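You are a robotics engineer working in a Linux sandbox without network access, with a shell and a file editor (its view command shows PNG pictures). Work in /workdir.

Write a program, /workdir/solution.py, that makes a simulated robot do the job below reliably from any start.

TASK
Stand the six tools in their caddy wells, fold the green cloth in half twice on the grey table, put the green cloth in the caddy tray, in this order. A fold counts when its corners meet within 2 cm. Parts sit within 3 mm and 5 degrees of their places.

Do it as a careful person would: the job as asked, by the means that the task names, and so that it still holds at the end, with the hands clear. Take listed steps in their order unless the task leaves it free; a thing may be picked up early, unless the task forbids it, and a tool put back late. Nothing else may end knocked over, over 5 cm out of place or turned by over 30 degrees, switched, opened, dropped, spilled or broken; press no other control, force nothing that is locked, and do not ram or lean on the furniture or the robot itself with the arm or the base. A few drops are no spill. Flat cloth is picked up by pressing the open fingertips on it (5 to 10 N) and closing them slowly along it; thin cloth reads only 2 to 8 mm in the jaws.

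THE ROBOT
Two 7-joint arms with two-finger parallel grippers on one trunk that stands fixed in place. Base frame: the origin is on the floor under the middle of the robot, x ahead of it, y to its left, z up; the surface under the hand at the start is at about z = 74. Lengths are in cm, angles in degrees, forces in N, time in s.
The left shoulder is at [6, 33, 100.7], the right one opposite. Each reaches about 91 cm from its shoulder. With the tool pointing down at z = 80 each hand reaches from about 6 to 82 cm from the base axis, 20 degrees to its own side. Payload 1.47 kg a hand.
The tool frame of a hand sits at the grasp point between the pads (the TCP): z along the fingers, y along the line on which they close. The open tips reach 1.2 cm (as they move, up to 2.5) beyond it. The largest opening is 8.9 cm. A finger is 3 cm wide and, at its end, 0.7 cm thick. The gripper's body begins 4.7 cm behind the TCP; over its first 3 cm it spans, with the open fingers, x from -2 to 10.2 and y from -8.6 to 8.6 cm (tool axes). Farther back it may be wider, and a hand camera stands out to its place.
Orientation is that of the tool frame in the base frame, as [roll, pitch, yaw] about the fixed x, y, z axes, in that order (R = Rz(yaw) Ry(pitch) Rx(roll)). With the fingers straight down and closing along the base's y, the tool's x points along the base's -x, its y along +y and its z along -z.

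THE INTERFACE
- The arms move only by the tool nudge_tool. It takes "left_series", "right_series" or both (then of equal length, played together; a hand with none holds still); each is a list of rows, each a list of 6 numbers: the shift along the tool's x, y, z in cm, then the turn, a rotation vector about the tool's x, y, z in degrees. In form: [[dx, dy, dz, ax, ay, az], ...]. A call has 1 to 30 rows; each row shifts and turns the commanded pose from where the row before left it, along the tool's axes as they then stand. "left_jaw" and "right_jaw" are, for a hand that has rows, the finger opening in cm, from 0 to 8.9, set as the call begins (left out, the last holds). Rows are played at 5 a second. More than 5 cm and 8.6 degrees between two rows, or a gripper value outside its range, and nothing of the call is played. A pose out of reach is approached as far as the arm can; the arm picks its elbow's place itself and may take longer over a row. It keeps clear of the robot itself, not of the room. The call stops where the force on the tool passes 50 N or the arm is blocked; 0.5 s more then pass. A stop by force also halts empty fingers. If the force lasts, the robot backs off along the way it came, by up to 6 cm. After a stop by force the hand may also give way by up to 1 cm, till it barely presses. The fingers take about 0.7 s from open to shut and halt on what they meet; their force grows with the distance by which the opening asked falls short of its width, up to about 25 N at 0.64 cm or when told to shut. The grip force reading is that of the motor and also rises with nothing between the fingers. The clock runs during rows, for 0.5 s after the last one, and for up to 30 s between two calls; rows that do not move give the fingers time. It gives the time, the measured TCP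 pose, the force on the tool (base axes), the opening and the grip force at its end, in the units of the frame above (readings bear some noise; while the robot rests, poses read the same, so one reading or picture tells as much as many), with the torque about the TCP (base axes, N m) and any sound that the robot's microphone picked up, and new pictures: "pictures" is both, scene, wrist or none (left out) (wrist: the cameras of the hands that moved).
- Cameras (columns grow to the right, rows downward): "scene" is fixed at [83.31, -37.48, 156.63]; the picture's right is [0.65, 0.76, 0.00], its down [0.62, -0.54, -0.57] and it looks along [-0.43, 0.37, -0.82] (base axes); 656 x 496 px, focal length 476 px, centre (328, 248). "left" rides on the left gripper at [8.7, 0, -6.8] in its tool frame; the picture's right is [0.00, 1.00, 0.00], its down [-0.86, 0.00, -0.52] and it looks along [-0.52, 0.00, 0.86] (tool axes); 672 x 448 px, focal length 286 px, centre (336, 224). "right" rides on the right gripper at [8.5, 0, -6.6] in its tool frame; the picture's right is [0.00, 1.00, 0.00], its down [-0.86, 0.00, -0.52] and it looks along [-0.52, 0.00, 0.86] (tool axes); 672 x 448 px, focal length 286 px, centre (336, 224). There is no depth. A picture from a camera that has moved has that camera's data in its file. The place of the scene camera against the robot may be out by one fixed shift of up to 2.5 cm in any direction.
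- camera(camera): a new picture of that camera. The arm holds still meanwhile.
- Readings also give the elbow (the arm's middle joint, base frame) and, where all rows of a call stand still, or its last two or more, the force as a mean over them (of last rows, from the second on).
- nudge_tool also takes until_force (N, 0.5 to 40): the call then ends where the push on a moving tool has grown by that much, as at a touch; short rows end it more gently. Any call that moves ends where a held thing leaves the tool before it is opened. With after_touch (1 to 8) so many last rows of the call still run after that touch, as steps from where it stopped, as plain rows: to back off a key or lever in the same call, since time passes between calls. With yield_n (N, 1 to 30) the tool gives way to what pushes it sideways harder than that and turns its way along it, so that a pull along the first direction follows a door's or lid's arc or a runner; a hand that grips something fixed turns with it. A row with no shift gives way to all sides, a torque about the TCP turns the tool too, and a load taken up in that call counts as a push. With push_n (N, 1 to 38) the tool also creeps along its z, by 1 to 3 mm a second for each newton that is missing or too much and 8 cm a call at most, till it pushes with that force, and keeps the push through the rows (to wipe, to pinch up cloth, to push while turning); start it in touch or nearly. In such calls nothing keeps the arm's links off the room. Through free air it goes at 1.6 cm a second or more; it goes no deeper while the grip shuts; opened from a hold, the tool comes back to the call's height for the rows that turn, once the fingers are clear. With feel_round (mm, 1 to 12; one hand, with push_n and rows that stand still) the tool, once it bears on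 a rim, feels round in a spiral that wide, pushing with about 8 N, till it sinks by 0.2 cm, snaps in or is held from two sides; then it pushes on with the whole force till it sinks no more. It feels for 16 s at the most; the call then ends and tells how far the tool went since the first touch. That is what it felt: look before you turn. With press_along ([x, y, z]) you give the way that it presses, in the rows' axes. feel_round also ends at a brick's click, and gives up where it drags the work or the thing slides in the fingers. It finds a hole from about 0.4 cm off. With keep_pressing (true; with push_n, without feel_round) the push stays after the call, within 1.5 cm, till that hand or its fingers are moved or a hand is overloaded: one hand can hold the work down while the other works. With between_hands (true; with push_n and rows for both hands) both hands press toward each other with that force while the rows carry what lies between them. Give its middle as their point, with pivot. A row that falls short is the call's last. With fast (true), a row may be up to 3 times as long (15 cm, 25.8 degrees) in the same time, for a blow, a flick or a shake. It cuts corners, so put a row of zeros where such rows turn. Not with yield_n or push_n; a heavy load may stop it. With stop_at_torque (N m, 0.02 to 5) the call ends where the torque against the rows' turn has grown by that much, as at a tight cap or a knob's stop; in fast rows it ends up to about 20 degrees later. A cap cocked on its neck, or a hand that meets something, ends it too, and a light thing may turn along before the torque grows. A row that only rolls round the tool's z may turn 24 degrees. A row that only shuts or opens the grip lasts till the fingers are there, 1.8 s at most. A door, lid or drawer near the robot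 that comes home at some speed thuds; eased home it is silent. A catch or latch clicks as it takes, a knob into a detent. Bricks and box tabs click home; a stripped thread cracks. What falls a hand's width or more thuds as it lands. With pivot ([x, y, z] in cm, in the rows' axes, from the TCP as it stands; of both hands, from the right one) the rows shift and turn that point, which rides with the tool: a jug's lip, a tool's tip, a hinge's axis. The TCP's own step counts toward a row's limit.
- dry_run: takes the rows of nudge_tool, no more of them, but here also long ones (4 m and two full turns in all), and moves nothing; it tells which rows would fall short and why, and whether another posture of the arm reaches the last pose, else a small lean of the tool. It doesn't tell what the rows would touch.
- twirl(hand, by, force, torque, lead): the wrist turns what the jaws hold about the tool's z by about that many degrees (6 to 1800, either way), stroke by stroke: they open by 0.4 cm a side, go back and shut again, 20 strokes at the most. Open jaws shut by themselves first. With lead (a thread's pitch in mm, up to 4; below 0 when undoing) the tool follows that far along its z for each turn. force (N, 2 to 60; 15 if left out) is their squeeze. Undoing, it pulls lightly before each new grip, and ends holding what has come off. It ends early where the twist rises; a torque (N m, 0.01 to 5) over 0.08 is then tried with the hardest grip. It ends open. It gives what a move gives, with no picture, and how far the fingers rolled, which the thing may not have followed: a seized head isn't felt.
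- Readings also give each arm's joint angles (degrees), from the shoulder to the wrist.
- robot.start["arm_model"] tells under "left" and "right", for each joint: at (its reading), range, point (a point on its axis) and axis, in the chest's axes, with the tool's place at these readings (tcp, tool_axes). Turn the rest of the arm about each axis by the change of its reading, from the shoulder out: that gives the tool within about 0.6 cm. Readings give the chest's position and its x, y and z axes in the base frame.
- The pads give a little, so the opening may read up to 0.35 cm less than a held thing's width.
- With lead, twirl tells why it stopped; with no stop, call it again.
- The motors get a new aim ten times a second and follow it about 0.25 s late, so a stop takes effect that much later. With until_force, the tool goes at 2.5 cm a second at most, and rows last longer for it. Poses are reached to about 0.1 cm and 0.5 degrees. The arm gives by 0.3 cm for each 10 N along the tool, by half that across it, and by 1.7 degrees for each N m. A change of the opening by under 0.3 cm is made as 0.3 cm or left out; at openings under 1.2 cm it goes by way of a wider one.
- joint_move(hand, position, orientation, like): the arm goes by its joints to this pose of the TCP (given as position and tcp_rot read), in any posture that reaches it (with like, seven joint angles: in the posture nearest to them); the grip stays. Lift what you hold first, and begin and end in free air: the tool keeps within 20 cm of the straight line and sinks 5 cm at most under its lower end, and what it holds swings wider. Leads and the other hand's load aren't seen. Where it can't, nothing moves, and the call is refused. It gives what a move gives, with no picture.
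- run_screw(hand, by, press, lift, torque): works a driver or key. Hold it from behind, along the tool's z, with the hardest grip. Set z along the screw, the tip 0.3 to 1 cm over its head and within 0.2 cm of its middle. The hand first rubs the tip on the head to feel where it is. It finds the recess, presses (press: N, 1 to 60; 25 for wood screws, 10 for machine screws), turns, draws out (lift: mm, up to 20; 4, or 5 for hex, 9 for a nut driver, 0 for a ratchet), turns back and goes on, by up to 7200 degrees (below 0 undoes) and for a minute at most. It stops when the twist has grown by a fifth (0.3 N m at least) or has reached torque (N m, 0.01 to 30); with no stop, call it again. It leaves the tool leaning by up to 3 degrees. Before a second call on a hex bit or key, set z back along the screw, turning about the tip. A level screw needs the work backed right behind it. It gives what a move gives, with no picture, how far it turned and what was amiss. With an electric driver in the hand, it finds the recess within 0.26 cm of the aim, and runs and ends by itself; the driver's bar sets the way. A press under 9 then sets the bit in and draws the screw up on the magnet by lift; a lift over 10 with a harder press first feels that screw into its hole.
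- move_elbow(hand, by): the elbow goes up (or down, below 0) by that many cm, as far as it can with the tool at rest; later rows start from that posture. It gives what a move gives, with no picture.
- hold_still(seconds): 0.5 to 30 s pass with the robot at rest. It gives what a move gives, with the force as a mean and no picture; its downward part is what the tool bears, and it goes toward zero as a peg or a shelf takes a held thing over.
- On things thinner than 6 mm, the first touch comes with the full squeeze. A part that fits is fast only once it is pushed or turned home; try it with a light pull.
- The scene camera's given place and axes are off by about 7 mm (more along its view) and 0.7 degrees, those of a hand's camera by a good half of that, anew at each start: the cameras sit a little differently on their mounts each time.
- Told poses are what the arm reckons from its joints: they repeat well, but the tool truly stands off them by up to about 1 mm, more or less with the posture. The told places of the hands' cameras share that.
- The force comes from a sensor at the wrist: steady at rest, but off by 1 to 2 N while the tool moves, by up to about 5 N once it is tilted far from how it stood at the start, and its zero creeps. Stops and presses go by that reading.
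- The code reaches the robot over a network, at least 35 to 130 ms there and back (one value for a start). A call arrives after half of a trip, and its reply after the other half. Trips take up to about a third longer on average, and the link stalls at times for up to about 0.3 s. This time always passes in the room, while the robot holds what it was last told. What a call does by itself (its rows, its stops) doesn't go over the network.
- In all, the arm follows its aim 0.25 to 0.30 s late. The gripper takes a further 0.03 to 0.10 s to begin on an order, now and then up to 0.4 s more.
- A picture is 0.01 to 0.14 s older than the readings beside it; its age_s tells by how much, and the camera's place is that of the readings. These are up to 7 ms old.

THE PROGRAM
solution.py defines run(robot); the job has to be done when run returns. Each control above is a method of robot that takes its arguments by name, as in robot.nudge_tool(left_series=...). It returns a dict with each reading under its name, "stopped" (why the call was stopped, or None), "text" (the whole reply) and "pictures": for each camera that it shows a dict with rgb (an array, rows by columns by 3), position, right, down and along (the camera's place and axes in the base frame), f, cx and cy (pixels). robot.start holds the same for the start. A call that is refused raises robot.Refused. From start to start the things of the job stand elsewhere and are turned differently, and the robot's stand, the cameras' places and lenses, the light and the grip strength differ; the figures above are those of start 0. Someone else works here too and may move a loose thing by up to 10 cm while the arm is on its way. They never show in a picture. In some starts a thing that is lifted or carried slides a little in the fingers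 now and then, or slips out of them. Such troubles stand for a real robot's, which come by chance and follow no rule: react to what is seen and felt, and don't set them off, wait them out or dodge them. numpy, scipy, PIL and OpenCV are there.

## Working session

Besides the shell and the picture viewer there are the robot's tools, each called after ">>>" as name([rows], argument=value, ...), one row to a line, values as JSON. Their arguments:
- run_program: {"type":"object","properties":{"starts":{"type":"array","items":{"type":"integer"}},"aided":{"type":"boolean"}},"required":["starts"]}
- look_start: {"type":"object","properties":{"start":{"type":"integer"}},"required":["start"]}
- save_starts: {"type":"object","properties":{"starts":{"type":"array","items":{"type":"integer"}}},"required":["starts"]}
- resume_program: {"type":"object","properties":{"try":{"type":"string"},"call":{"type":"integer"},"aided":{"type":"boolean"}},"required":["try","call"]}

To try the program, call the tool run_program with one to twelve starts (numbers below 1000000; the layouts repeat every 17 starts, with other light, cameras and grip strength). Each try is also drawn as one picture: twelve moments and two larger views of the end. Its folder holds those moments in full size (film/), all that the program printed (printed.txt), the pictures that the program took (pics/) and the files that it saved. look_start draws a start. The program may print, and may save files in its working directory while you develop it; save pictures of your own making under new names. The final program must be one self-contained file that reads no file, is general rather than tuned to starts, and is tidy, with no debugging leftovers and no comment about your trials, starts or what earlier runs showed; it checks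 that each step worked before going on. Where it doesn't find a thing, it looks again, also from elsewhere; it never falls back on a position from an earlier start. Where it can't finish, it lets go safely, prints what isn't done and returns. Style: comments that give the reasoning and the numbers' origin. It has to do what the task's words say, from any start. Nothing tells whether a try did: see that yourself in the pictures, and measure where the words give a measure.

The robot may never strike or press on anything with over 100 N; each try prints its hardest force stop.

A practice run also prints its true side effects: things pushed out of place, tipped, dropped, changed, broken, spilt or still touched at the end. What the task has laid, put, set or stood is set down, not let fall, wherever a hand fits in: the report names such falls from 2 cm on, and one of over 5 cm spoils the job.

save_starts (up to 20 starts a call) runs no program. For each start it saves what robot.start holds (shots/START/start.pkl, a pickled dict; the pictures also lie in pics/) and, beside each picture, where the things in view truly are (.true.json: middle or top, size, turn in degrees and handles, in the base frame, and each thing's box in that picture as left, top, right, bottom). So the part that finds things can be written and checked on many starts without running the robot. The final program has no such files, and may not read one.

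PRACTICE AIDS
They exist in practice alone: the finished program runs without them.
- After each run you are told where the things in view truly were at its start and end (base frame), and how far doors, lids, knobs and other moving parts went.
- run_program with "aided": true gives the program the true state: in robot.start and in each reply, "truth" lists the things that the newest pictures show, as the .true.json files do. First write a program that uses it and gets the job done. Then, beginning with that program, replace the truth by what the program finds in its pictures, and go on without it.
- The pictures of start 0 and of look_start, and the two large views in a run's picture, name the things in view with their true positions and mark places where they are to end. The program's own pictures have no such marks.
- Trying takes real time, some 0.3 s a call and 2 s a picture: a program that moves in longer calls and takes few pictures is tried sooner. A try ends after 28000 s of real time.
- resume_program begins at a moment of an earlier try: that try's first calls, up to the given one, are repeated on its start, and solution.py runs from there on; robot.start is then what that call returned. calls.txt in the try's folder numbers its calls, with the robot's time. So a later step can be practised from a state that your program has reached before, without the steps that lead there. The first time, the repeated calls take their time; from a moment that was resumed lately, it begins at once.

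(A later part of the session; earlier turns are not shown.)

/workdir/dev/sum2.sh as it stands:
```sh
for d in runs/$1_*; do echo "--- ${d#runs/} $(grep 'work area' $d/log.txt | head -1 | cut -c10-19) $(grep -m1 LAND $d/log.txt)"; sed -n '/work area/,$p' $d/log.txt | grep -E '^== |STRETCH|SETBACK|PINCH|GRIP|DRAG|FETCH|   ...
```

```bash
cd /workdir && bash dev/sum2.sh 033 | head -200
```

```text
--- 033_start0  28.5 -11 LAND 2.5
 a260#8 |lA3.5 rC2.8 [0.5 0.3] (39 tips-1)
 a540#27 |lA4.1 rD2.8 [0.2 0.3] (21 side1)
 A0.3/0.4 B1.2/0.7 C6.0/4.4 D0.5/0.2 a880#46 |lA4.4 rD3.6 [0.2 0.2] (21 side-1)
 A0.5/0.2 B1.0/0.3 C0.7/0.2 D0.8/0.3 a980#65 |** B as is depth -0.2 z 1.2 width 2.1 #66 ** B comb depth -0.2 z 1.1 width 2.1 #72 ** B comb depth -0.3 z 0.8 width 1.4 #78 ** B made depth -0.2 z 0.1 width 1.9 #86 ** D as is depth 0.1 z 0.2 width 1.3 #87 ** D made depth 0.1 z 0.3 width 1.1 #95 ** D made depth 0.1 z 0.2 width 1.0 #103  A0.4/0.2 B0.6/0.5 C0.7/0.2 D0.9/0.8 a987#104 |** flip tips lA2.7 rD3.1 [0.2 0.2] (25 tips1)
 a832#122 |** B flipped depth 0.1 z 2.3 width 6.4 #123 ** B comb0.1 depth 0.0 z 1.1 width 1.2 #129 ** D flipped depth 3.0 z 0.5 width 1.4 #130 ** D comb0.2 depth 1.6 z 0.7 width 1.3 #136 ** D comb0.2 depth 1.7 z 0.7 width 1.2 #142  A5.1/0.1 B0.8/0.3 C0.6/0.4 D2.7/0.3 a866#143 |lB4.0 rC4.4 [0.2 0.2] (21 side-1)
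 A0.2/0.1 B0.8/0.5 C0.5/0.3 D0.4/0.1 a981#162 |[0.2 0.5] ** hang 0.3 MEET [1.7, 1.7, 30.1, 30.6, 30.8, 31.4] [[1.0, 29.2, -14.4], [-0.6, 28.6, -14.3], [0.1, -2.2, -13.0], [1.6, -1.4, -12.8]] 177 
 == fold1 490 [15.7 31.9 1.1] MEET [0.9,1.3,30.8,31.5,31.8,32.5] [44. -0.4] 183 ** variant 6.5 8 [0.3 ] ** catch ridge gap 0.3 top 1.3 bottom 1.4 200 [0.8 ] ** catch squeeze gap 0.6 top 4.3 bottom 3.7 205 ** hang 0.6 MEET [1.7, 2.6, 3.6, 3.6, 4.9, 5.3] [[4.6, 0.8, -14.5], [4.1, -0.8, -14.5], [2.2, -2.9, -16.7], [2.7, -4.1, -14.4]] 208 
 == fold2 261 [18.2 15.6 2.4] MEET [0.7,3.2,3.7,5.7,6.1,7.2] [55.2 -1.8] 213 
--- 033_start1  25 -19.8 LAND 1.5
 a186#8 |lA2.6L8 rC3.7 [0.0 0.6] [0.6 ] (36 tips-1)
 a543#33 | DRAG [ 0. 13.5]  a550#40 |lB3.3 rC4.2 [0.2 0.2] (21 side1)
 A0.8/0.6 B0.5/0.6 C0.1/0.1 D0.5/0.5 a984#59 |** B as is depth -0.1 z 0.1 width 1.3 #60 ** B made depth -0.0 z 0.1 width 1.3 #68 ** B made depth 0.0 z 0.1 width 1.3 #76 ** D as is depth -0.0 z 0.1 width 1.3 #77 ** D made depth -0.0 z 0.1 width 1.4 #85 ** D made depth -0.1 z 0.1 width 1.3 #93  A0.7/0.6 B0.3/0.2 C0.1/0.1 D1.1/1.2 a974#94 |** flip side lA2.6 rD4.5 [0.2 0.3] (21 side1)
 a808#113 |** B flipped depth 0.1 z 0.1 width 1.3 #114 ** D flipped depth 4.6 z 1.0 width 4.0 #115 ** D comb0.2 depth 2.9 z 0.8 width 5.4 #121 ** D comb0.2 depth 2.4 z 1.6 width 2.8 #127  a826#128 |lB3.6L8 rC4.5 [0.4 0.3] (21 side-1)
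 A0.3/0.1 B0.4/0.4 C0.5/0.6 D1.0/0.5 a962#147 |[0.2 0.2] ** hang 0.2 MEET [4.2, 5.5, 28.9, 29.7, 30.2, 30.4] [[3.4, 28.9, -12.9], [-2.1, 29.3, -13.0], [-0.8, -1.0, -14.4], [3.0, 0.0, -13.0]] 162 
 == fold1 487 [16.3 31.2 1.5] MEET [1.1,1.3,30.8,31.0,31.1,31.3] [-29.3 -23.5] 168 ** variant 6.5 0 [0.4 ] ** catch ridge gap 0.4 top 1.4 bottom 1.0 185 [0.9 ] ** catch squeeze gap 0.9 top 3.6 bottom 2.3 190 ** hang 0.9 MEET [4.1, 5.8, 7.7, 8.8, 11.2, 12.4] [[3.7, 2.1, -15.1], [0.4, 1.2, -17.4], [1.6, -9.9, -17.4], [5.0, -3.1, -13.0]] 193 
 == fold2 265 [22.3 13.2 3.4] MEET [2.5,6.7,7.8,11.5,11.7,13.4] [-34.8 -27.3] 198 
--- 033_start10  25 -11 LAND 2.5
 a207#8 |lA3.4 rC5.3 [0.0 0.2] [0.1 ] [0.5 ] (20 tips1)
 a444#39 |lB3.2 rC3.0 [0.2 0.4] (25 tips1)
 a792#57 |lA3.9 rD3.8 [0.1 0.2] [0.3 ] (21 side-1)
 A0.4/0.2 B0.6/0.3 C0.3/0.2 D0.5/0.5 a981#83 |** B as is depth 0.1 z 0.1 width 1.6 #84 ** B made depth 0.1 z 0.1 width 1.3 #92 ** B made depth 0.1 z 0.1 width 1.4 #100 ** D as is depth -0.1 z 0.2 width 1.2 #101 ** D made depth -0.1 z 0.1 width 1.3 #109 ** D made depth -0.2 z 0.1 width 0.9 #117  A0.3/0.1 B1.2/1.1 C0.2/0.1 D1.9/2.0 a984#118 |** flip tips lA2.9 rD3.4 [0.2 0.2] (23 tips1)
 a785#136 |** B flipped depth 0.6 z 0.1 width 2.0 #137 ** B comb0.2 depth 0.2 z 0.1 width 5.9 #143 ** B comb0.2 depth 1.1 z 0.1 width 2.8 #149 ** D flipped depth 3.2 z 1.3 width 1.3 #150 ** D comb0.2 depth 1.5 z 2.1 width 1.2 #156 ** D comb0.2 depth 0.0 z 2.1 width 1.1 #162  A5.3/0.3 B1.4/1.1 C0.4/0.3 D1.0/0.4 a856#163 |lA6.0L10 rD3.5 [0.4 0.4] (23 side1)
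 a829#182 |lB2.8 rC3.7 [0.4 0.2] (20 side-1)
 A0.4/0.2 B1.7/1.0 C0.3/0.4 D1.2/0.6 a954#201 |[0.9 0.9] ** hang 0.9 MEET [2.5, 4.4, 29.8, 29.9, 30.5, 30.9] [[2.1, 29.4, -14.1], [-1.4, 29.0, -11.5], [0.0, -1.4, -13.2], [2.3, -0.5, -12.7]] 216 
 == fold1 516 [16.6 31.9 1.4] MEET [1.9,2.6,30.5,30.8,31.4,31.7] [ 33.0 -10.0] 222 ** variant 6.5 8 [0.3 ] ** catch ridge gap 0.3 top 2.5 bottom 0.9 239 [0.5 ] ** catch squeeze gap 0.5 top 9.4 bottom 2.9 244 ** hang 0.5 MEET [1.7, 2.5, 3.5, 3.6, 3.7, 5.7] [[8.7, 2.1, -12.4], [5.7, 0.4, -13.1], [6.7, -0.9, -13.3], [6.3, -3.0, -12.0]] 247 
 == fold2 271 [16.3 16.7 0.3] MEET [1.2,1.6,2.2,2.5,2.6,2.8] [ 42.4 -12.1] 252 
--- 033_start11  25 -11 LAND 2.5
 a192#8 |lA3.5 rC2.8 [0.0 0.5] [0.1 ] [0.6 ] (24 tips1)
 a605#39 |lB2.7 rC3.7 [0.2 0.2] (22 side-1)
 A0.6/0.0 B0.5/0.4 C0.4/0.1 D0.3/0.1 a974#58 |** B as is depth -0.2 z 0.1 width 1.1 #59 ** B made depth -0.1 z 0.1 width 1.3 #67 ** B made depth -0.2 z 0.1 width 1.3 #75 ** D as is depth 0.0 z 0.3 width 1.2 #76 ** D made depth 0.1 z 0.1 width 1.1 #84 ** D made depth 0.0 z 0.1 width 1.4 #92  A0.3/0.0 B1.3/1.6 C0.3/0.2 D1.0/1.0 a986#93 |** flip tips SB:code ValueError('zero-size array to reduction operation maxi
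 A0.3/0.1 B1.2/1.5 C0.4/0.2 D0.9/1.0 a986#94 |** B flipped depth -0.1 z 0.1 width 1.3 #95 ** D flipped depth 0.0 z 0.1 width 1.4 #96  A0.3/0.0 B1.3/1.6 C0.2/0.2 D0.9/1.0 a986#97 |lA4.5 rD2.5 [0.2 0.3] (20 side1)
 A0.3/0.4 B3.6/0.5 C0.3/0.2 D0.5/0.1 a938#116 |lB2.6 rC3.1 [0.7 0.5] (20 side-1)
 A0.1/0.2 B2.5/0.2 C0.5/0.6 D1.7/0.6 a955#135 |lA4.3 rD2.6 [0.3 0.2] (21 side1)
 A0.3/0.5 B2.5/0.7 C0.6/0.6 D2.0/0.9 a974#154 |[0.2 0.9] ** hang 0.9 MEET [3.5, 3.7, 26.1, 28.0, 29.4, 31.4] [[-0.2, 29.8, -12.9], [1.0, 26.4, -13.5], [0.7, -1.6, -14.3], [-0.5, 0.4, -11.7]] 169 
--- 033_start14  27.0 -11 LAND 1.5
 a259#8 |lA3.2 rC3.1 [0.0 0.2] [0.1 ] [0.7 ] (28 tips1)
 a528#38 |lA1.2L4 rB3.2 [0.6 0.2] (23 tips1)
 a363#56 |lA3.6L4 rC1.2 [0.6 0.6] (24 tips1)
 a253#75 |lD7.7L8 rB2.3 [0.6 0.0] [0.3 ] (23 tips1)
 a187#100 |lD1.5 rB3.3 [0.4 0.4] (25 side-1)
 a318#121 |** B as is depth 3.4 z 0.5 width 2.2 #122 ** B comb depth 1.5 z 0.6 width 2.5 #128 ** B comb depth 0.4 z -1.1 width 1.9 #134 ** B topple depth 0.5 z -1.1 width 1.8 #138 ** D as is depth 5.3 z 0.5 width 1.6 #139 ** D comb depth 5.0 z 0.4 width 3.5 #145 ** D comb depth 4.6 z 0.3 width 5.5 #151 ** D pin2 depth 5.1 z 0.2 width 2.6 #157  a305#158 |** flip tips lA3.1 rB2.2 [0.5 0.8] (25 tips1)
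 a409#176 |** B flipped depth -0.1 z 0.2 width 2.2 #177 ** B comb0.1 depth -0.2 z 0.2 width 1.8 #183 ** D flipped depth -0.1 z 0.6 width 1.4 #184  a415#185 | DRAG [-6. 6.]  a436#192 |lA2.8 rD3.3 [0.3 0.2] (20 tips1)
 a552#210 |lA3.1L6 rC1.9 [0.5 0.4] (30 tips-1)
 a464#230 |lB1.5L4 rC1.5 [0.3 0.5] (20 side1)
--- 033_start15  25 -11 LAND 1.5
 a263#8 |lB5.0 rC3.1 [0.5 0.3] (29 tips-1)
 a534#26 |lA4.6 rB3.4 [0.1 0.2] [0.4 ] (21 side1)
 A0.5/0.5 B0.4/0.2 C0.4/0.1 D0.2/0.2 a981#52 |** B as is depth 0.2 z 0.8 width 1.1 #53 ** B made depth 0.1 z 0.3 width 1.5 #61 ** B made depth 0.1 z 0.1 width 1.4 #69 ** D as is depth -0.2 z 0.2 width 1.1 #70 ** D made depth -0.2 z 0.1 width 1.3 #78 ** D made depth -0.2 z 0.1 width 1.2 #86  A0.5/0.5 B1.1/1.2 C0.2/0.1 D1.1/1.2 a989#87 |** flip tips lA2.9 rC2.8 [0.2 0.2] (40 tips1)
 a519#105 |** B flipped depth 3.4 z 0.1 width 4.1 #106 ** B comb0.2 depth 5.1 z 0.1 width 2.8 #112 ** B comb0.2 depth 5.3 z 0.1 width 2.7 #118 ** D flipped depth 3.6 z 0.1 width 4.5 #119 ** D comb0.2 depth 3.5 z 0.1 width 3.5 #125 ** D comb0.2 depth 3.6 z 0.1 width 3.4 #131  a578#132 |lA3.1 rD2.1 [0.8 0.2] (26 tips1)
 a796#150 |lB1.8 rC5.4 [0.2 0.3] (21 side-1)
 A0.2/0.1 B1.8/0.9 C0.3/0.1 D3.1/0.9 a956#169 |[0.2 0.2] ** hang 0.2 MEET [4.2, 6.1, 24.6, 27.8, 30.1, 33.5] [[2.4, 30.7, -13.8], [-0.1, 27.4, -13.4], [0.4, -2.7, -11.9], [2.5, 2.9, -13.0]] 184 
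 == fold1 504 [16.5 32.3 2.4] MEET [3.2,5.8,24.9,27.9,30.5,33.5] [37.1 25.1] 190 ** variant 6.5 0 [0.2 ] ** catch ridge gap 0.2 top 1.3 bottom 1.2 207 [0.9 ] ** catch squeeze gap 0.8 top 2.9 bottom 3.4 212 ** hang 0.8 MEET [3.0, 7.2, 8.0, 10.8, 11.3, 12.5] [[3.3, 0.7, -16.2], [0.3, 0.7, -16.5], [-2.7, -10.2, -17.2], [3.1, -3.9, -10.6]] 215 
 == fold2 283 [23.3 14.0 2.7] MEET [6.7,7.5,7.6,8.8,10.1,14.8] [42.4 28.3] 220 
--- 033_start2  25 -11 LAND 1.5
 a238#8 |lA3.6 rC3.1 [0.2 0.2] (33 tips-1)
 a531#27 |lA5.2 rB3.0 [0.2 0.2] (21 side1)
 A0.8/0.7 B0.2/0.2 C0.3/0.2 D0.0/0.1 a970#46 |** B as is depth -0.0 z 0.1 width 1.1 #47 ** B made depth -0.0 z 0.1 width 1.1 #55 ** B made depth 0.0 z 0.1 width 1.2 #63 ** D as is depth -0.1 z 0.1 width 1.2 #64 ** D made depth -0.1 z 0.1 width 1.3 #72 ** D made depth -0.0 z 0.1 width 1.2 #80  A0.5/0.6 B1.5/1.5 C0.3/0.2 D0.9/1.1 a984#81 |** flip side lD2.6 rC4.5 [0.2 0.1] [0.2 ] (21 side1)
 a839#107 |** B flipped depth 0.2 z 2.0 width 5.4 #108 ** B comb0.2 depth -0.0 z 1.3 width 1.4 #114 ** D flipped depth 2.7 z 0.5 width 1.8 #115 ** D comb0.1 depth 2.7 z 0.5 width 1.2 #121 ** D comb0.1 depth 2.7 z 0.5 width 1.1 #127  A0.3/0.4 B0.9/0.5 C3.6/0.2 D4.0/0.1 a873#128 |lA4.2 rB3.6 [0.2 0.2] (21 side-1)
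 A0.2/0.2 B0.8/0.3 C0.3/0.4 D0.3/0.0 a996#147 |[0.6 0.3] ** hang 0.2 MEET [2.7, 4.1, 30.0, 30.4, 30.8, 31.4] [[0.8, 28.9, -16.4], [-0.8, -1.8, -14.1], [1.8, -1.0, -14.4], [3.2, 29.3, -13.1]] 162 
 == fold1 512 [16.4 31.7 0.5] MEET [1.5,3.0,30.6,31.3,31.4,32.1] [-38.3 -7.4] 168 ** variant 6.5 8 [0.3 ] ** catch ridge gap 0.3 top 1.7 bottom 1.3 185 [0.4 ] ** catch squeeze gap 0.4 top 5.9 bottom 4.5 190 ** hang 0.4 MEET [2.9, 3.2, 4.8, 5.5, 7.3, 8.0] [[7.6, 4.1, -13.2], [6.8, -0.6, -13.7], [7.4, -3.1, -11.8], [4.8, 4.4, -12.4]] 193 
 == fold2 269 [16.8 16.9 1.4] MEET [1.7,2.1,2.2,2.5,3.2,3.9] [-49.1 -9.2] 198 
--- 033_start3  25 -11 LAND 1.5
 a242#8 |lB3.0 rC3.0 [0.2 0.2] (29 tips-1)
 a534#27 |lB2.2L2 rC3.4 [0.3 0.4] (21 side1)
 a620#46 |lB4.3 rA4.2 [0.2 0.2] (21 side-1)
 A0.6/0.2 B0.2/0.3 C0.8/0.4 D0.2/0.3 a983#65 |** B as is depth -0.0 z 0.2 width 1.2 #66 ** B made depth -0.0 z 0.1 width 1.4 #74 ** B made depth -0.0 z 0.1 width 1.2 #82 ** D as is depth -0.1 z 0.1 width 1.3 #83 ** D made depth -0.1 z 0.3 width 1.2 #91 ** D made depth -0.1 z 0.1 width 1.4 #99  A0.6/0.3 B0.7/0.7 C0.7/0.4 D0.9/1.0 a982#100 |** flip tips lB3.4 rA2.6 [0.2 0.2] (25 tips1)
 a788#118 |** B flipped depth 6.0 z 1.1 width 0.4 #119 ** B comb0.2 depth 5.2 z 0.5 width 0.4 #125 ** B comb0.2 depth 5.1 z 0.5 width 0.4 #131 ** D flipped depth -0.1 z 2.5 width 6.2 #132 ** D comb0.1 depth -0.2 z 0.9 width 1.3 #138  a809#139 | DRAG [ 0. -3.] rA8.4  a806#146 |lC3.8 rD3.7 [0.2 0.2] (21 side-1)
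 A0.2/0.1 B0.3/0.1 C0.4/0.1 D0.5/0.4 a963#165 |[0.2 0.2] ** hang 0.2 MEET [1.5, 1.9, 30.3, 30.6, 30.9, 31.3] [[1.1, -1.7, -14.0], [2.1, 28.9, -13.9], [0.4, 29.6, -14.2], [-0.3, -1.3, -14.2]] 180 
 == fold1 504 [16.0 31.7 0.6] MEET [0.6,0.9,30.9,31.3,31.3,31.7] [-32.2 4.9] 186 ** variant 5.0 8 [0.3 ] ** catch ridge gap 0.3 top 1.4 bottom 0.8 200 [0.3 ] ** catch squeeze gap 0.3 top 7.4 bottom 5.8 205 ** hang 0.3 MEET [2.2, 3.0, 3.4, 4.4, 4.7, 6.4] [[7.2, -2.8, -11.2], [6.5, 3.4, -12.6], [8.4, 0.9, -13.9], [7.7, -0.7, -11.5]] 208 
 == fold2 270 [17.4 15.7 0.5] MEET [1.4,2.0,3.1,4.1,6.0,7.2] [-42.3 5.6 ] 213 
--- 033_start5  25 -12.2 LAND 1.5
 a230#8 |lA4.8 rC2.8 [0.4 0.2] (37 tips-1)
 a356#28 |lB3.1 rC4.3 [0.2 0.2] (21 tips1)
 a749#46 |lA2.9 rB2.9 [0.3 0.8] (24 tips1)
 a803#64 |lD4.1 rC3.8 [0.2 0.2] (21 side-1)
 A0.4/0.2 B0.2/0.0 C0.6/0.2 D0.4/0.2 a988#83 |** B as is depth 0.0 z 1.4 width 0.7 #84 ** B made depth 0.0 z 0.4 width 1.1 #92 ** B made depth 0.0 z 0.3 width 1.5 #100 ** D as is depth -0.2 z 0.1 width 1.1 #101 ** D made depth -0.1 z 0.1 width 1.3 #109 ** D made depth -0.1 z 0.1 width 1.3 #117  A0.3/0.2 B0.6/0.8 C0.7/0.3 D1.4/1.4 a992#118 |** flip side SB:code ValueError('zero-size array to reduction operation maxi
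 A0.3/0.1 B0.6/0.9 C0.7/0.3 D1.4/1.4 a991#119 |** B flipped depth -0.0 z 0.3 width 1.5 #120 ** D flipped depth -0.1 z 0.1 width 1.3 #121  A0.4/0.2 B0.6/0.9 C0.7/0.2 D1.3/1.3 a992#122 |lA4.5 rB3.1 [0.2 0.4] (20 side1)
 A0.2/0.0 B0.7/0.5 C0.8/0.3 D1.2/1.1 a978#141 |[0.9 0.5] ** hang 0.2 MEET [2.1, 2.4, 28.8, 29.9, 30.4, 31.6] [[1.6, 30.3, -12.7], [0.5, -0.1, -13.8], [-1.6, -1.1, -14.4], [0.3, 28.7, -13.2]] 156 
 == fold1 507 [15.9 32.1 0.7] MEET [1.5,1.5,29.8,30.8,31.1,32.2] [30.9 0.6] 162 ** variant 6.5 0 [0.4 ] ** catch ridge gap 0.4 top 1.2 bottom 1.0 179 [0.3 ] ** catch squeeze gap 0.3 top 5.7 bottom 4.7 184 ** hang 0.3 MEET [0.9, 2.4, 3.1, 3.3, 3.3, 4.0] [[5.5, 2.4, -13.1], [6.3, -1.5, -13.2], [6.3, -0.1, -15.1], [5.2, 1.6, -12.7]] 187 
 == fold2 269 [17.2 16.2 0.8] MEET [1.2,2.4,2.7,2.9,3.0,3.4] [41.2 -0.2] 192 
--- 033_start6  28.0 -11 LAND 2.5
 a228#8 |lA3.4 rC2.8 [0.0 0.2] [0.2 ] (32 tips-1)
 a494#35 |lA1.2 rB2.4 [0.3 0.2] (24 side1)
 A1.2/0.7 B0.2/0.2 C0.3/0.2 D0.3/0.3 a979#54 |** B as is depth -0.2 z 0.3 width 1.1 #55 ** B made depth -0.2 z 0.1 width 2.8 #63 ** B topple depth -0.2 z 0.1 width 1.1 #67 ** B made depth -0.1 z 0.1 width 1.0 #75 ** D as is depth 0.1 z 0.1 width 1.2 #76 ** D made depth 0.2 z 0.1 width 1.1 #84 ** D made depth 0.1 z 0.1 width 1.0 #92  A1.2/0.7 B2.2/1.3 C0.3/0.2 D0.7/0.7 a969#93 |** flip tips lD3.5 rC2.9 [0.0 0.2] [0.4 ] (24 tips1)
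 a780#117 |** B flipped depth 0.9 z 2.4 width 6.6 #118 ** B comb0.1 depth -0.1 z 2.2 width 1.2 #124 ** D flipped depth 4.4 z 0.5 width 5.5 #125 ** D comb0.1 depth 2.9 z 0.7 width 3.5 #131 ** D comb0.1 depth 2.7 z 0.8 width 3.4 #137  a798#138 |lD4.6L14 rC6.3 [0.3 0.2] (21 side1)
 a770#157 |lA3.9 rB2.5 [0.2 0.2] (20 side-1)
 A1.2/0.2 B1.2/0.9 C0.1/0.0 D0.6/0.2 a960#176 |[0.6 0.6] ** hang 0.2 MEET [2.4, 2.5, 29.6, 29.6, 31.3, 31.4] [[1.5, 28.9, -12.9], [-1.3, -0.6, -13.1], [0.1, -2.4, -14.0], [0.6, 28.9, -15.1]] 191 SB:the left arm doesn't get there
--- 033_start7  25 -11 LAND 1.5
 a214#8 |lA3.6 rC3.0 [0.4 0.2] (39 tips-1)
 a488#28 |lA3.7 rB0.2 [0.4 0.5] (21 side1)
 a833#47 |lB3.6 rC4.4 [0.3 0.0] [0.2 ] (21 side-1)
 A0.4/0.2 B0.4/0.4 C0.4/0.3 D0.2/0.0 a987#73 |** B as is depth 0.1 z 0.1 width 1.1 #74 ** B made depth 0.1 z 0.1 width 1.4 #82 ** B made depth 0.1 z 0.4 width 1.1 #90 ** D as is depth -0.3 z 0.4 width 1.2 #91 ** D made depth -0.2 z 0.1 width 1.5 #99 ** D made depth -0.2 z 0.1 width 1.4 #107  A0.6/0.2 B0.5/0.3 C0.4/0.3 D0.1/0.4 a980#108 |** flip tips SB:the left arm doesn't get there
 A0.6/0.2 B0.5/0.3 C0.5/0.3 D0.0/0.3 a981#116 |** B flipped depth 0.1 z 0.5 width 1.2 #117 ** D flipped depth -0.2 z 0.1 width 1.4 #118  A0.6/0.2 B0.5/0.4 C0.4/0.3 D0.1/0.5 a979#119 |lA4.0 rB3.0 [0.2 0.4] (21 side1)
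 A4.1/0.4 B3.7/0.3 C0.2/0.2 D1.2/0.5 a857#138 |lD2.8 rC4.4 [0.2 0.2] (21 side1)
 a836#157 |lA3.8 rB3.1 [0.3 0.2] (21 side1)
 a746#176 |lD3.5 rC5.4 [0.1 0.2] (21 side1)
--- 033_start8  25 -11 LAND 1.5
 a249#8 |lA3.2 rC3.2 [0.2 0.2] (25 tips1)
 a689#27 |lA3.6 rB3.0 [0.2 0.3] (23 side-1)
 A0.3/0.2 B0.3/0.5 C0.5/0.0 D2.3/1.3 a963#46 |** B as is depth -0.2 z 0.1 width 1.3 #47 ** B made depth -0.3 z 0.1 width 1.4 #55 ** B made depth -0.3 z 0.1 width 1.2 #63 ** D as is depth 1.0 z 0.1 width 3.2 #64 ** D pin6 depth 1.1 z 0.1 width 3.2 #70 ** D pin6 depth 0.9 z 0.1 width 3.1 #76 ** D pin6 depth 1.0 z 0.1 width 3.1 #82  A0.4/0.0 B0.7/1.0 C0.6/0.1 D2.0/1.0 a984#85 |** flip side ** no hold  A0.5/0.1 B0.7/0.9 C0.5/0.1 D1.9/1.0 a984#88 |** B flipped depth -0.3 z 0.1 width 1.2 #89 ** D flipped depth 1.0 z 0.1 width 3.1 #90 ** D comb0.1 depth 0.9 z 0.1 width 3.2 #96 ** D comb0.1 depth 0.7 z 0.1 width 3.2 #102  A0.3/0.1 B0.8/1.0 C0.6/0.0 D1.9/1.0 a993#103 |lD2.8 rC4.7 [0.2 0.2] (20 side1)
 A0.4/0.1 B1.1/1.1 C1.1/0.5 D2.0/1.2 a980#122 |[0.3 0.2] ** hang 0.2 MEET [2.5, 2.9, 28.7, 29.7, 29.9, 31.0] [[-0.9, 30.5, -14.5], [0.6, 0.8, -15.0], [-0.6, -0.5, -13.2], [0.2, 29.4, -12.1]] 137 
 == fold1 524 [16.8 32.1 1.9] MEET [2.4,2.5,28.1,29.5,30.2,31.6] [-36.1 3.6 ] 143 ** variant 5.0 0 [0.9 ] ** catch ridge gap 0.8 top 1.4 bottom 1.2 157 [0.9 ] ** catch squeeze gap 0.9 top 2.9 bottom 2.1 162 ** hang 0.9 MEET [3.0, 4.9, 7.6, 9.3, 11.4, 14.5] [[4.5, 3.1, -17.3], [-1.7, -9.8, -15.1], [4.5, -3.2, -13.0], [4.5, -0.3, -13.8]] 165 
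 == fold2 267 [25.6 12.1 3.6] MEET [1.7,8.7,8.9,14.8,16.3,16.6] [-41.4 3.1] 170 
```

```bash
cd /workdir && grep -H "fold2" runs/0[12]*_start*/printed.txt runs/03[012]*_start*/printed.txt | cut -c1-200 | head -80; ls dev; cat dev/logger.py
```

```text
_main.py
_v.py
base0.py
build.py
corners.py
e1.py
e2.py
e3.py
e4.py
e5.py
ear.py
ed.py
flat.py
lib.py
logger.py
m_all.py
m_catch.py
m_cloth.py
m_ear.py
m_exp.py
m_tools.py
mk.py
mock.py
mock2.py
overview.py
p1.py
p2.py
p3.py
p4.py
p5.py
p6.py
plan.py
sheet.py
show.py
sum.sh
sum2.sh
t_cad.py
t_cad2.py
t_col.py
t_geo.py
t_geo2.py
t_hue.py
t_mid.py
t_out.py
t_plan.py
t_shape.py
t_survey.py
t_tool.py
t_tool2.py
t_tool3.py
t_tool4.py
t_tool5.py
t_tool6.py
t_well.py
top.py
v.sh

import time as _time, pickle as _pickle
np.set_printoptions(precision=2, suppress=True, linewidth=200)
_logf = open('log.txt', 'w', buffering=1)
def log(*a): print(*a, file=_logf)
class Logged:
    """development only: logs every call, keeps the pictures"""
    def __init__(s, robot):
        s._r = robot; s.start = robot.start; s.Refused = robot.Refused; s.n = 0; s.tr = robot.start.get('truth', []); s.last = robot.start
        s.t0 = _time.time()
    def truth(s, name):
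        for t in s.tr:
            if t['name'] == name: return t
    def __getattr__(s, name):
        def f(**a):
            t = _time.time()
            r = getattr(s._r, name)(**a)
            s.n += 1
            if 'truth' in r: s.tr = r['truth']
            if 'left_position' in r: s.last = r
            hs = [h for h in ('left', 'right') if h + '_series' in a or a.get('hand') == h]
            o = ' '.join('%s=%s' % (k, v) for k, v in a.items() if not k.endswith('series') and k != 'pictures')
            st = (r.get('stopped') or '')
            st = 'TOUCH' if 'as much as was asked' in st else st[:90]
            log('  #%d %s w%.0f t%s %s %s' % (s.n, name[:5], _time.time() - s.t0, r.get('time_s'), o, st),
                  *['| %s %s %s F%s g%s %s j7 %s' % (h[0], np.round(Arms.pose(type('A', (Arms,), {'reading': r, '__init__': lambda s: None})(), h), 2).tolist(), len(a.get(h + '_series', [])), r.get(h + '_force'), r.get(h + '_finger_gap'), r.get(h + '_grip_force'), r[h + '_joint angles'][6]) for h in hs if h + '_position' in r])
            known = ('left_', 'right_', 'chest', 'time_s', 'left joints', 'right joints', 'stopped in', 'stops so far')
            for l in r['text'].split('\n'):
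                if not l.startswith(known) and l != 'taken': log('      >', l[:260])
            if r.get('pictures'):
                d = {k: v for k, v in s.last.items() if k not in ('pictures', 'text')}
                d['truth'] = s.tr
                d['pictures'] = {c: {**p, 'rgb': cv2.imencode('.png', np.ascontiguousarray(p['rgb'][..., ::-1]))[1]} for c, p in r['pictures'].items()}
                _pickle.dump(d, open('r%03d.pkl' % s.n, 'wb'))
                c = s.truth('green cloth')
                if c: log('      cloth', c.get('own_corners'), c.get('lies_open'), c.get('top_z'))
            return r
        return f
def DEV_truth(s, tool):
    t = s.arms.robot.truth(tool.name)
    return ('T', t['centre'], t['tilt']) if t else ()
def DEV_corners(s):
    t = s.arms.robot.truth('green cloth')
    return np.array(t['own_corners']) if t else None
def DEV_square(s, middle, way):
    c = DEV_corners(s)
    if c is None: return ()
    l = (c[:, :2] - middle) @ np.array([way, across(way)]).T
    return 'in', np.round(np.c_[15.3 - np.abs(l), c[:, 2] - 74.1], 1).tolist()
def DEV_pinch(s, poses):
    c = DEV_corners(s)
    if c is None: return
    for h, p in poses.items():
        d = np.linalg.norm(c[:, :2] - p[:2], axis=1); k = d.argmin()
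        log('  PINCH', h[0], 'ABCD'[k], '%.1f' % d[k], 'closing off diag %.0f' % abs(wrap(p[3] + 90 - heading(p[:2] - c[k, :2]), 180)), 'lean %.0f' % np.linalg.norm(p[4:]))
def DEV_meet(s):
    c = DEV_corners(s)
    if c is None: return ''
    d = np.linalg.norm(c[:, None] - c, axis=2)
    return 'MEET ' + str(np.round(np.sort(d[np.triu_indices(4, 1)]), 1).tolist())
def DEV_state(s, outline, box):
    c = DEV_corners(s); extra = []
    if s.folds:
        extra = [np.array([box.length, box.width, box.misfit]), DEV_meet(s), s.place.caddy.to_own(box.middle)]
        if c is not None:
            l = np.c_[(c[:, :2] - box.middle) @ box.axes.T, c[:, 2] - TABLE]
            log('  corners', np.round(l[np.argsort(-l[:, 2])], 1).tolist())
    if c is not None and not s.folds and outline.area > 850:
        # how far each true corner is from where a square through the others would put it
        try:
            ideal = [box.corner(*e) for e in ((-1, -1), (-1, 1), (1, 1), (1, -1))]
            pts = np.array([box.to_base(m) for m, _ in ideal])
            log('  ears', *['%s%.1f/%.1f' % ('ABCD'[k], np.linalg.norm(pts - c[k, :2], axis=1).min(), ideal[np.linalg.norm(pts - c[k, :2], axis=1).argmin()][1]) for k in range(4)])
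        except Exception: pass
    log('== %s' % ('spread', 'fold1', 'fold2')[s.folds], round(outline.area), *extra, s.arms.robot.n)
def DEV_hang(s, on):
    if on:
        s.arms.stay(['right'], 1, pictures='wrist'); c = DEV_corners(s)
        if c is not None: log('** hang', s.arms.gap('right'), DEV_meet(s), np.round(c - s.arms.pose('right')[:3], 1).tolist(), s.arms.robot.n)
def DEV_catch(s, box, label):
    if label: s.arms.stay(['right'], 1, pictures='wrist')
    C = DEV_corners(s)
    if C is None: return
    if not label: s.C0 = C; return
    way = across(box.way); C0 = s.C0
    sg = np.sign((C0[:, :2] - box.middle) @ way); inward = -sg * ((C - C0)[:, :2] @ way)
    top = np.array([C0[k, 2] >= C0[sg == sg[k], 2].max() for k in range(4)])
    log('** catch', label, 'gap', s.arms.gap('right'), 'top %.1f bottom %.1f' % (inward[top].sum(), inward[~top].sum()), s.arms.robot.n)
```

```bash
cd /workdir && cat src/motion.py src/work.py; sed -n 285,350p src/cloth_do.py
```

```text
import itertools

import cv2
import numpy as np
from scipy import ndimage
from scipy.optimize import least_squares, minimize
from scipy.spatial.transform import Rotation

# ---------------------------------------------------------------------------
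# Moving the hands
#
# A pose is [x, y, z, yaw, lean_x, lean_y]: the place of the shut fingertips,
# the hand's turn about the vertical (0: camera toward the robot, fingers
# closing along y) and the degrees by which the fingers point toward +x and +y.
# ---------------------------------------------------------------------------

HANDS = ("left", "right")
SHOULDER = {"left": np.array([6.0, 33.0, 100.7]), "right": np.array([6.0, -33.0, 100.7])}
SIDE = {"left": 1, "right": -1}
OTHER = {"left": "right", "right": "left"}
TIP = 2.5    # the shut fingertips lie this far beyond the TCP
OPEN = 8.9   # the largest opening


class Setback(Exception):
    """An attempt failed; it's worth a new look and another one."""


class GiveUp(Exception):
    """A step can't be finished; the text says why."""


def unit(v):
    v = np.asarray(v, float)
    return v / (np.linalg.norm(v) + 1e-12)


def heading(v):
    return np.degrees(np.arctan2(v[1], v[0]))


def towards(degrees):
    return np.array([np.cos(np.radians(degrees)), np.sin(np.radians(degrees))])


def across(v):
    """v turned a quarter to the left."""
    return np.array([-v[1], v[0]])


def wrap(degrees, period=360.0):
    return (degrees + period / 2) % period - period / 2


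def dist(a, b):
    return float(np.linalg.norm(np.asarray(a) - np.asarray(b)))


def pose(xy, z, yaw, lean=(0.0, 0.0)):
    return np.array([xy[0], xy[1], z, yaw, lean[0], lean[1]], float)


def at_height(p, z):
    return pose(p, z, p[3], p[4:])


def axes(p):
    """The tool's axes (columns) at a pose."""
    lean = Rotation.from_rotvec([p[5], -p[4], 0.0], degrees=True)
    return (lean * Rotation.from_euler("z", p[3], degrees=True)).as_matrix() @ np.diag([-1.0, 1.0, -1.0])


def reach_left_over(hand, p):
    """How much farther (cm) the arm could stretch at this pose.

    From the arm model: the wrist joint lies 24.7 cm behind the TCP and 7.6 cm
    off the tool's axis, and comes at most 64.9 cm from the shoulder.
    """
    z = axes(p)[:, 2]
    to_shoulder = SHOULDER[hand] - (p[:3] - (TIP + 24.7) * z)
    along = to_shoulder @ z
    return 64.9 - np.hypot(along, np.linalg.norm(to_shoulder - along * z) - 7.6)


def free_yaw(hand, xy, yaw):
    """The yaw, give or take full turns, as the last joint can do it, and its room (degrees).

    That joint is at its stop where the camera points back along the arm.
    """
    arm = heading(np.asarray(xy[:2]) - SHOULDER[hand][:2])
    turn = (SIDE[hand] * (yaw - arm)) % 360
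    return arm + SIDE[hand] * turn, 180 - abs(turn - 180)


def in_reach(hand, p, spare=2.5):
    """The pose, leant away from the shoulder no more than the arm needs to get there."""
    outward = unit(p[:2] - SHOULDER[hand][:2])
    for lean in range(0, 42, 2):
        q = pose(p, p[2], p[3], p[4:] + lean * outward)
        if reach_left_over(hand, q) >= spare:
            break
    return q


def finger_tips(opening):
    """How far the fingertips lie beyond the TCP: the fingers swing back as they open."""
    return np.interp(opening, (2, 4, 6, OPEN), (TIP, 2.4, 2.1, 1.2))


def hand_boxes(opening):
    """Boxes round one half of the hand, in tool axes from the shut fingertips: (least, most).

    Finger, its root, its knuckle, the body with the camera, and the wrist.
    """
    half, tip = opening / 2, finger_tips(opening) - TIP
    return np.array([[(-1.5, half, -7), (1.5, half + 1.3, tip)],
                     [(-1.7, half, -7), (1.7, half + 2.5, tip - 3.6)],
                     [(-2.0, half, -7), (2.0, half + 4.1, tip - 5.2)],
                     [(-2.0, 0, -30), (10.2, 5.0, -7)],
                     [(-5.0, 0, -30), (5.0, 5.0, -10)]])


def hand_clearance(p, opening, balls):
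    """The least distance from the hand to the balls (x, y, z, radius)."""
    local = (balls[:, :3] - p[:3]) @ axes(p)
    local[:, 1] = np.abs(local[:, 1])
    boxes = hand_boxes(opening)[:, :, None]
    outside = np.maximum(np.maximum(boxes[:, 0] - local, local - boxes[:, 1]), 0)
    return np.min(np.linalg.norm(outside, axis=2) - balls[:, 3], initial=9.0)


def aimed(target, z, yaw, tilt=0.0, off=14.0):
    """The pose, with the fingertips at z, whose camera sees the target `off` degrees from the tool's axis."""
    p = pose((0, 0), z, yaw, -tilt * towards(yaw))
    camera = axes(p) @ (8.6, 0, -6.7 - TIP)
    ray = axes(p) @ (-np.sin(np.radians(off)), 0, np.cos(np.radians(off)))
    p[:2] = np.asarray(target[:2]) - camera[:2] - ray[:2] * (target[2] - z - camera[2]) / ray[2]
    return p


class Arms:
    """Both arms, moved by poses in the base frame."""

    def __init__(self, robot):
        self.robot = robot
        self.reading = robot.start

    def call(self, control, **arguments):
        self.reading = getattr(self.robot, control)(**arguments)
        return self.reading

    def tool_axes(self, hand):
        return Rotation.from_euler("xyz", self.reading[hand + "_tcp_rot"], degrees=True).as_matrix()

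    def tcp(self, hand):
        return np.array(self.reading[hand + "_position"], float)

    def gap(self, hand):
        return self.reading[hand + "_finger_gap"]

    def force(self, hand):
        return np.array(self.reading[hand + "_force"], float)

    def pose(self, hand):
        R = self.tool_axes(hand)
        lean = unit(R[:2, 2]) * np.degrees(np.arccos(np.clip(-R[2, 2], -1, 1)))
        upright = Rotation.from_rotvec([-lean[1], lean[0], 0.0], degrees=True).as_matrix() @ R
        # The last joint reads 180 less than the hand's turn against the arm, which tells the full turns.
        tip = self.tcp(hand) + TIP * R[:, 2]
        arm = heading(tip[:2] - SHOULDER[hand][:2])
        rough = arm + SIDE[hand] * (self.reading[hand + "_joint angles"][6] + 180)
        return pose(tip, tip[2], rough + wrap(heading(-upright[:2, 0]) - rough), lean)

    def move(self, step=4.0, turn=8.0, jaw=None, rest=0, look=False, **options):
        """Take the hands (left=, right=: a pose or a list of poses) along their ways together.

        A row is at most `step` cm and `turn` degrees long; `rest` rows stand
        still at the end. Returns whether the move ran to its end.
        """
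        ways = {h: np.vstack([self.pose(h), options.pop(h)]) for h in HANDS if h in options}
        legs = np.max([self._leg_rows(way, step, turn) for way in ways.values()], axis=0)
        marks = np.r_[0.0, np.cumsum(np.maximum(legs, 1e-3))]
        count = int(np.ceil(marks[-1]))
        times = np.linspace(0, marks[-1], count + 1)
        if step > 1.5 and "until_force" not in options:
            # A short first and last row keep held things from swinging and the arm from lagging.
            count += 1
            times = np.r_[0.0, (np.arange(1, count) - 0.5) / (count - 1), 1.0] * marks[-1]
        rows = {}
        for hand, way in ways.items():
            poses = np.column_stack([np.interp(times, marks, column) for column in way.T])
            rows[hand] = [self._row(a, b) for a, b in zip(poses, poses[1:])] + [[0.0] * 6] * rest
        for first in range(0, count + rest, 30):
            arguments = dict(options)
            for hand in rows:
                arguments[hand + "_series"] = rows[hand][first:first + 30]
                opening = jaw.get(hand) if isinstance(jaw, dict) else jaw
                if opening is not None and first == 0:
                    arguments[hand + "_jaw"] = float(opening)
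            if look and first + 30 >= count + rest:
                arguments["pictures"] = "wrist"
            if self.call("nudge_tool", **arguments)["stopped"]:
                return False
        return True

    def stay(self, hands, rows=1, jaw=None, **options):
        """Rows that stand still: for the fingers, for pressing or for a mean of the force."""
        for hand in hands:
            options[hand + "_series"] = [[0.0] * 6] * rows
            if jaw is not None:
                options[hand + "_jaw"] = float(jaw)
        return not self.call("nudge_tool", **options)["stopped"]

    @staticmethod
    def _leg_rows(way, step, turn):
        change = np.diff(way, axis=0)
        angle = np.abs(change[:, 3]) + np.linalg.norm(change[:, 4:], axis=1)
        return np.maximum(np.linalg.norm(change[:, :3], axis=1) / step, angle / turn)

    @staticmethod
    def _row(a, b):
        Ra, Rb = axes(a), axes(b)
        shift = Ra.T @ ((b[:3] - TIP * Rb[:, 2]) - (a[:3] - TIP * Ra[:, 2]))
        return [float(v) for v in np.r_[shift, Rotation.from_matrix(Ra.T @ Rb).as_rotvec(degrees=True)]]


# ---------------------------------------------------------------------------
# The workplace: what is known of the things, and how to look at them
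# ---------------------------------------------------------------------------

CLEAR = 88.0  # fingertips at this height pass over the tallest tool (85.2) and any heap of cloth
PARKED = {"left": pose((30, 45), 104, 120), "right": pose((33, -47), 104, -150)}


class Workplace:
    def __init__(self, robot):
        self.arms = Arms(robot)
        self.mount = {hand: np.zeros(6) for hand in HANDS}
        self.table = Table()
        self.caddy = None
        self.tools = the_tools()

    def go(self, **move):
        """A move that is meant to touch nothing."""
        if not self.arms.move(**move):
            raise Setback(self.arms.reading["stopped"])
        for hand in HANDS:
            if hand in move and dist(self.arms.pose(hand)[:3], np.atleast_2d(move[hand])[-1, :3]) > 2.5:
                raise Setback(f"the {hand} arm doesn't get there")

    def way_to(self, hand, p):
        """The way to a pose: up, over and down."""
        here = self.arms.pose(hand)
        if dist(here[:2], p[:2]) < 1.5 and abs(here[3] - p[3]) < 10:
            return [p]
        up = at_height(here, max(here[2], CLEAR))
        if SIDE[hand] * here[1] < -15:
            up[0] = max(up[0], 33)  # straight up it would meet the other arm's shoulder
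        return [up, at_height(p, max(p[2], CLEAR)), p]

    def park(self, hand):
        if dist(self.arms.pose(hand)[:3], PARKED[hand][:3]) > 3:
            self.go(**{hand: self.way_to(hand, PARKED[hand])})

    def straighten(self, hand):
        """Bring an arm that has worked itself into a cramped posture back to the one in which it began."""
        arms, start = self.arms, self.arms.robot.start
        p = arms.pose(hand)
        away = p[:2] - SHOULDER[hand][:2]
        out = SHOULDER[hand][:2] + np.clip(np.linalg.norm(away), 42, 62) * unit(away)
        arms.move(**{hand: [pose(out, max(p[2], CLEAR), p[3]), pose(out, CLEAR + 10, p[3])]}, step=3)
        if arms.pose(hand)[2] > CLEAR + 4:
            arms.call("joint_move", hand=hand, position=[42, 28 * SIDE[hand], 106], orientation=[180, 0, 180],
                      like=list(start[hand + "_joint angles"]))

    def view(self, hand):
        """The picture that the hand's camera took at the end of the last move."""
        view = View(self.arms.reading["pictures"][hand], self.mount[hand])
        view.hide_fingers(self.arms.pose(hand)[:3], self.arms.tool_axes(hand), self.arms.gap(hand))
        return view

    def look(self, hand, p, jaw=OPEN):
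        self.go(**{hand: self.way_to(hand, in_reach(hand, p))}, jaw=jaw, rest=1, look=True)
        return self.view(hand)

    def find_caddy(self):
        """Look for the caddy, first where the left hand works best, then round that."""
        self.park("right")
        for target in ((46, 7), (46, -12), (46, 26), (62, 7), (34, 7), (46, 7)):
            view = self.look("left", aimed((*target, RIM), 109, 180, tilt=14))
            score, caddy = spot_caddy(view)
            log('spot', score, caddy and caddy.place)  # DEV
            if score > 0.42:
                self.caddy = caddy
                self.table.add(view, caddy)
                return
        raise GiveUp("I can't find the caddy")

    def calibrate(self, hand):
        """Find how the camera sits on the hand, from the caddy's edges as seen from all round.

        Its told place is off by more than the 1 mm of play that a tool has in its well.
        """
        for _ in range(4):
            self.park(OTHER[hand])
            wells = on_level(self.caddy.to_base((0, 7)), RIM)
            arm = heading(wells[:2] - SHOULDER[hand][:2])
            views, edges, caddies = [], [], []
            for turn, z, tilt, aside in ((70, 92, 0, 0), (180, 101, 20, 7), (180, 92, 0, -7), (290, 92, 0, 0)):
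                yaw = arm + SIDE[hand] * turn
                view = self.look(hand, aimed(wells + on_level(aside * towards(yaw + 90), 0), z, yaw, tilt))
                score, caddy = spot_caddy(view, self.caddy)
                if score < 0.3:
                    break
                self.table.add(view, caddy)
                caddy, found, _ = trace_caddy(view, caddy, np.zeros(6), 2.0)
                views.append(view), edges.append(found), caddies.append(caddy)
            else:
                caddy, mount, share = fit_caddy(views, edges, caddies[-1], np.zeros(6), 2.0)
                log('calibrated', hand, caddy.place, mount, share, self.table.near, self.table.left)  # DEV
                # Under half of the edges fit if the caddy was moved between the views.
                if share > 0.45:
                    self.caddy, self.mount[hand] = caddy, mount
                    return
            self.find_caddy()
        raise GiveUp("I can't see the caddy's edges well enough")

    def follow_caddy(self, hand, views):
        """Where the views show the caddy, if it's still near its known place."""
        mount, caddy = self.mount[hand], self.caddy
        for _ in range(2):
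            traced = [trace_caddy(view, caddy, mount, 0.01) for view in views]
            caddy, _, share = fit_caddy(views, [edges for _, edges, _ in traced], traced[0][0], mount, 0.01)
            score = np.mean([edge_score(view, caddy) for view in views])
            log('follow', caddy.place, share, score)  # DEV
            if share > 0.4 and score > 0.35:
                return caddy
            caddy = spot_caddy(views[0])[1] or self.caddy
        return None
        self.worth += self.by_side * (2 + 2 * np.exp(-((self.apart - CLOTH) / 2.5) ** 2 - (bulge / 2) ** 2))
        self.worth -= sum(0.7 * min(tip.doubt, 3) + 1.5 * hands.was_held(tip.point) for tip in (a, b))
        if self.by_side and outline.area > 0.85 * CLOTH ** 2:
            # An edge that is turned in opens only where it trails, so the cloth is held across its shorter way.
            self.worth += np.clip(CLOTH - 0.5 - Box(outline.points, self.inward).length, 0, 1.5)

    def plan(self, shift=np.zeros(2)):
        """How easy the harder pinch and both are, and their poses, were the cloth shifted so."""
        find = self.side_pose if self.by_side else self.tip_pose
        merits, poses = zip(*(find(hand, self.tips[hand], self.tips[OTHER[hand]], shift) for hand in HANDS))
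        return min(merits), sum(merits), dict(zip(HANDS, poses))

    def tip_pose(self, hand, tip, other, shift):
        """A pinch just inside a tip, best with its crease nearly along the line that halves the tip.

        A crease across the tip stays in the cloth as a dog-ear, so such a pinch is set deeper.
        """
        options = []
        for turn in (25, -25, 0, 45, -45, 70, -70, 90):
            depth = np.clip(0.6 + 1.9 / np.tan(np.radians(tip.angle / 2)), 2.7 + abs(turn) / 60, 4.3)
            merit, p = self.hands.pinch_pose(hand, tip.point + depth * tip.inward + shift, heading(tip.inward) + 90 + turn,
                                             3.5, other and other.point + 3 * other.inward + shift)
            options.append((merit - 1.5 * ((abs(turn) - 20) / 70) ** 2, p))
        return max(options, key=lambda option: option[0])

    def side_pose(self, hand, tip, other, shift):
        """A pinch that closes along the edge, so that it doesn't turn the edge in, and spares the corner.

        The two are 23 cm apart; a sharp tip is made of two layers and gets the wider berth.
        """
        onward = SIDE[hand] * self.along
        inset = (self.apart - 23) * np.clip(0.5 + (other.angle - tip.angle) / 250, 0.35, 0.65)
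        on_edge = self.edge[np.abs((self.edge - tip.point) @ onward - inset) < 1.5].mean(axis=0) + shift
        for depth in (0.8, 1.8):
            merit, p = self.hands.pinch_pose(hand, on_edge + depth * self.inward, heading(onward), 3.2, on_edge + 23 * onward)
            if np.linalg.norm(p[4:]) < 3 or p[4:] @ self.inward > 0:
                break
        return merit, p


class Spreading:
    def __init__(self, hands):
        self.hands, self.arms = hands, hands.arms
        self.chance = np.random.default_rng(0)
        self.widest, self.luck, self.drags = 0.0, 0.0, 0

    def step(self, outline):
        """Lay the cloth out once more, or first bring it to where both hands can."""
        # Lays that open it no further may keep the same fold in it, so then the choice is varied.
        self.luck = 0.0 if outline.area > self.widest + 30 else min(self.luck + 0.25, 1.5)
        self.widest = max(self.widest, outline.area)
        hold, poses, shift = self.choose(outline)
        self.drags = self.drags + 1 if shift is not None else 0
        if shift is not None and self.hands.drag(outline, shift):
            return
        if shift is not None or hold is None:
            self.fetch(outline)
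        else:
            self.lay_out(outline, hold, poses)

    def choose(self, outline):
        """The hold that promises most, its poses, and the shift that the cloth needs first, if any."""
        hands, options = self.hands, []
        on_caddy = hands.place.caddy.outside(outline.points).min() < -3
        for a, b in itertools.permutations([] if on_caddy else outline.corners, 2):
            if dist(a.point, b.point) > 19 and abs(wrap(heading(b.point - a.point) + 100)) < 100:
```

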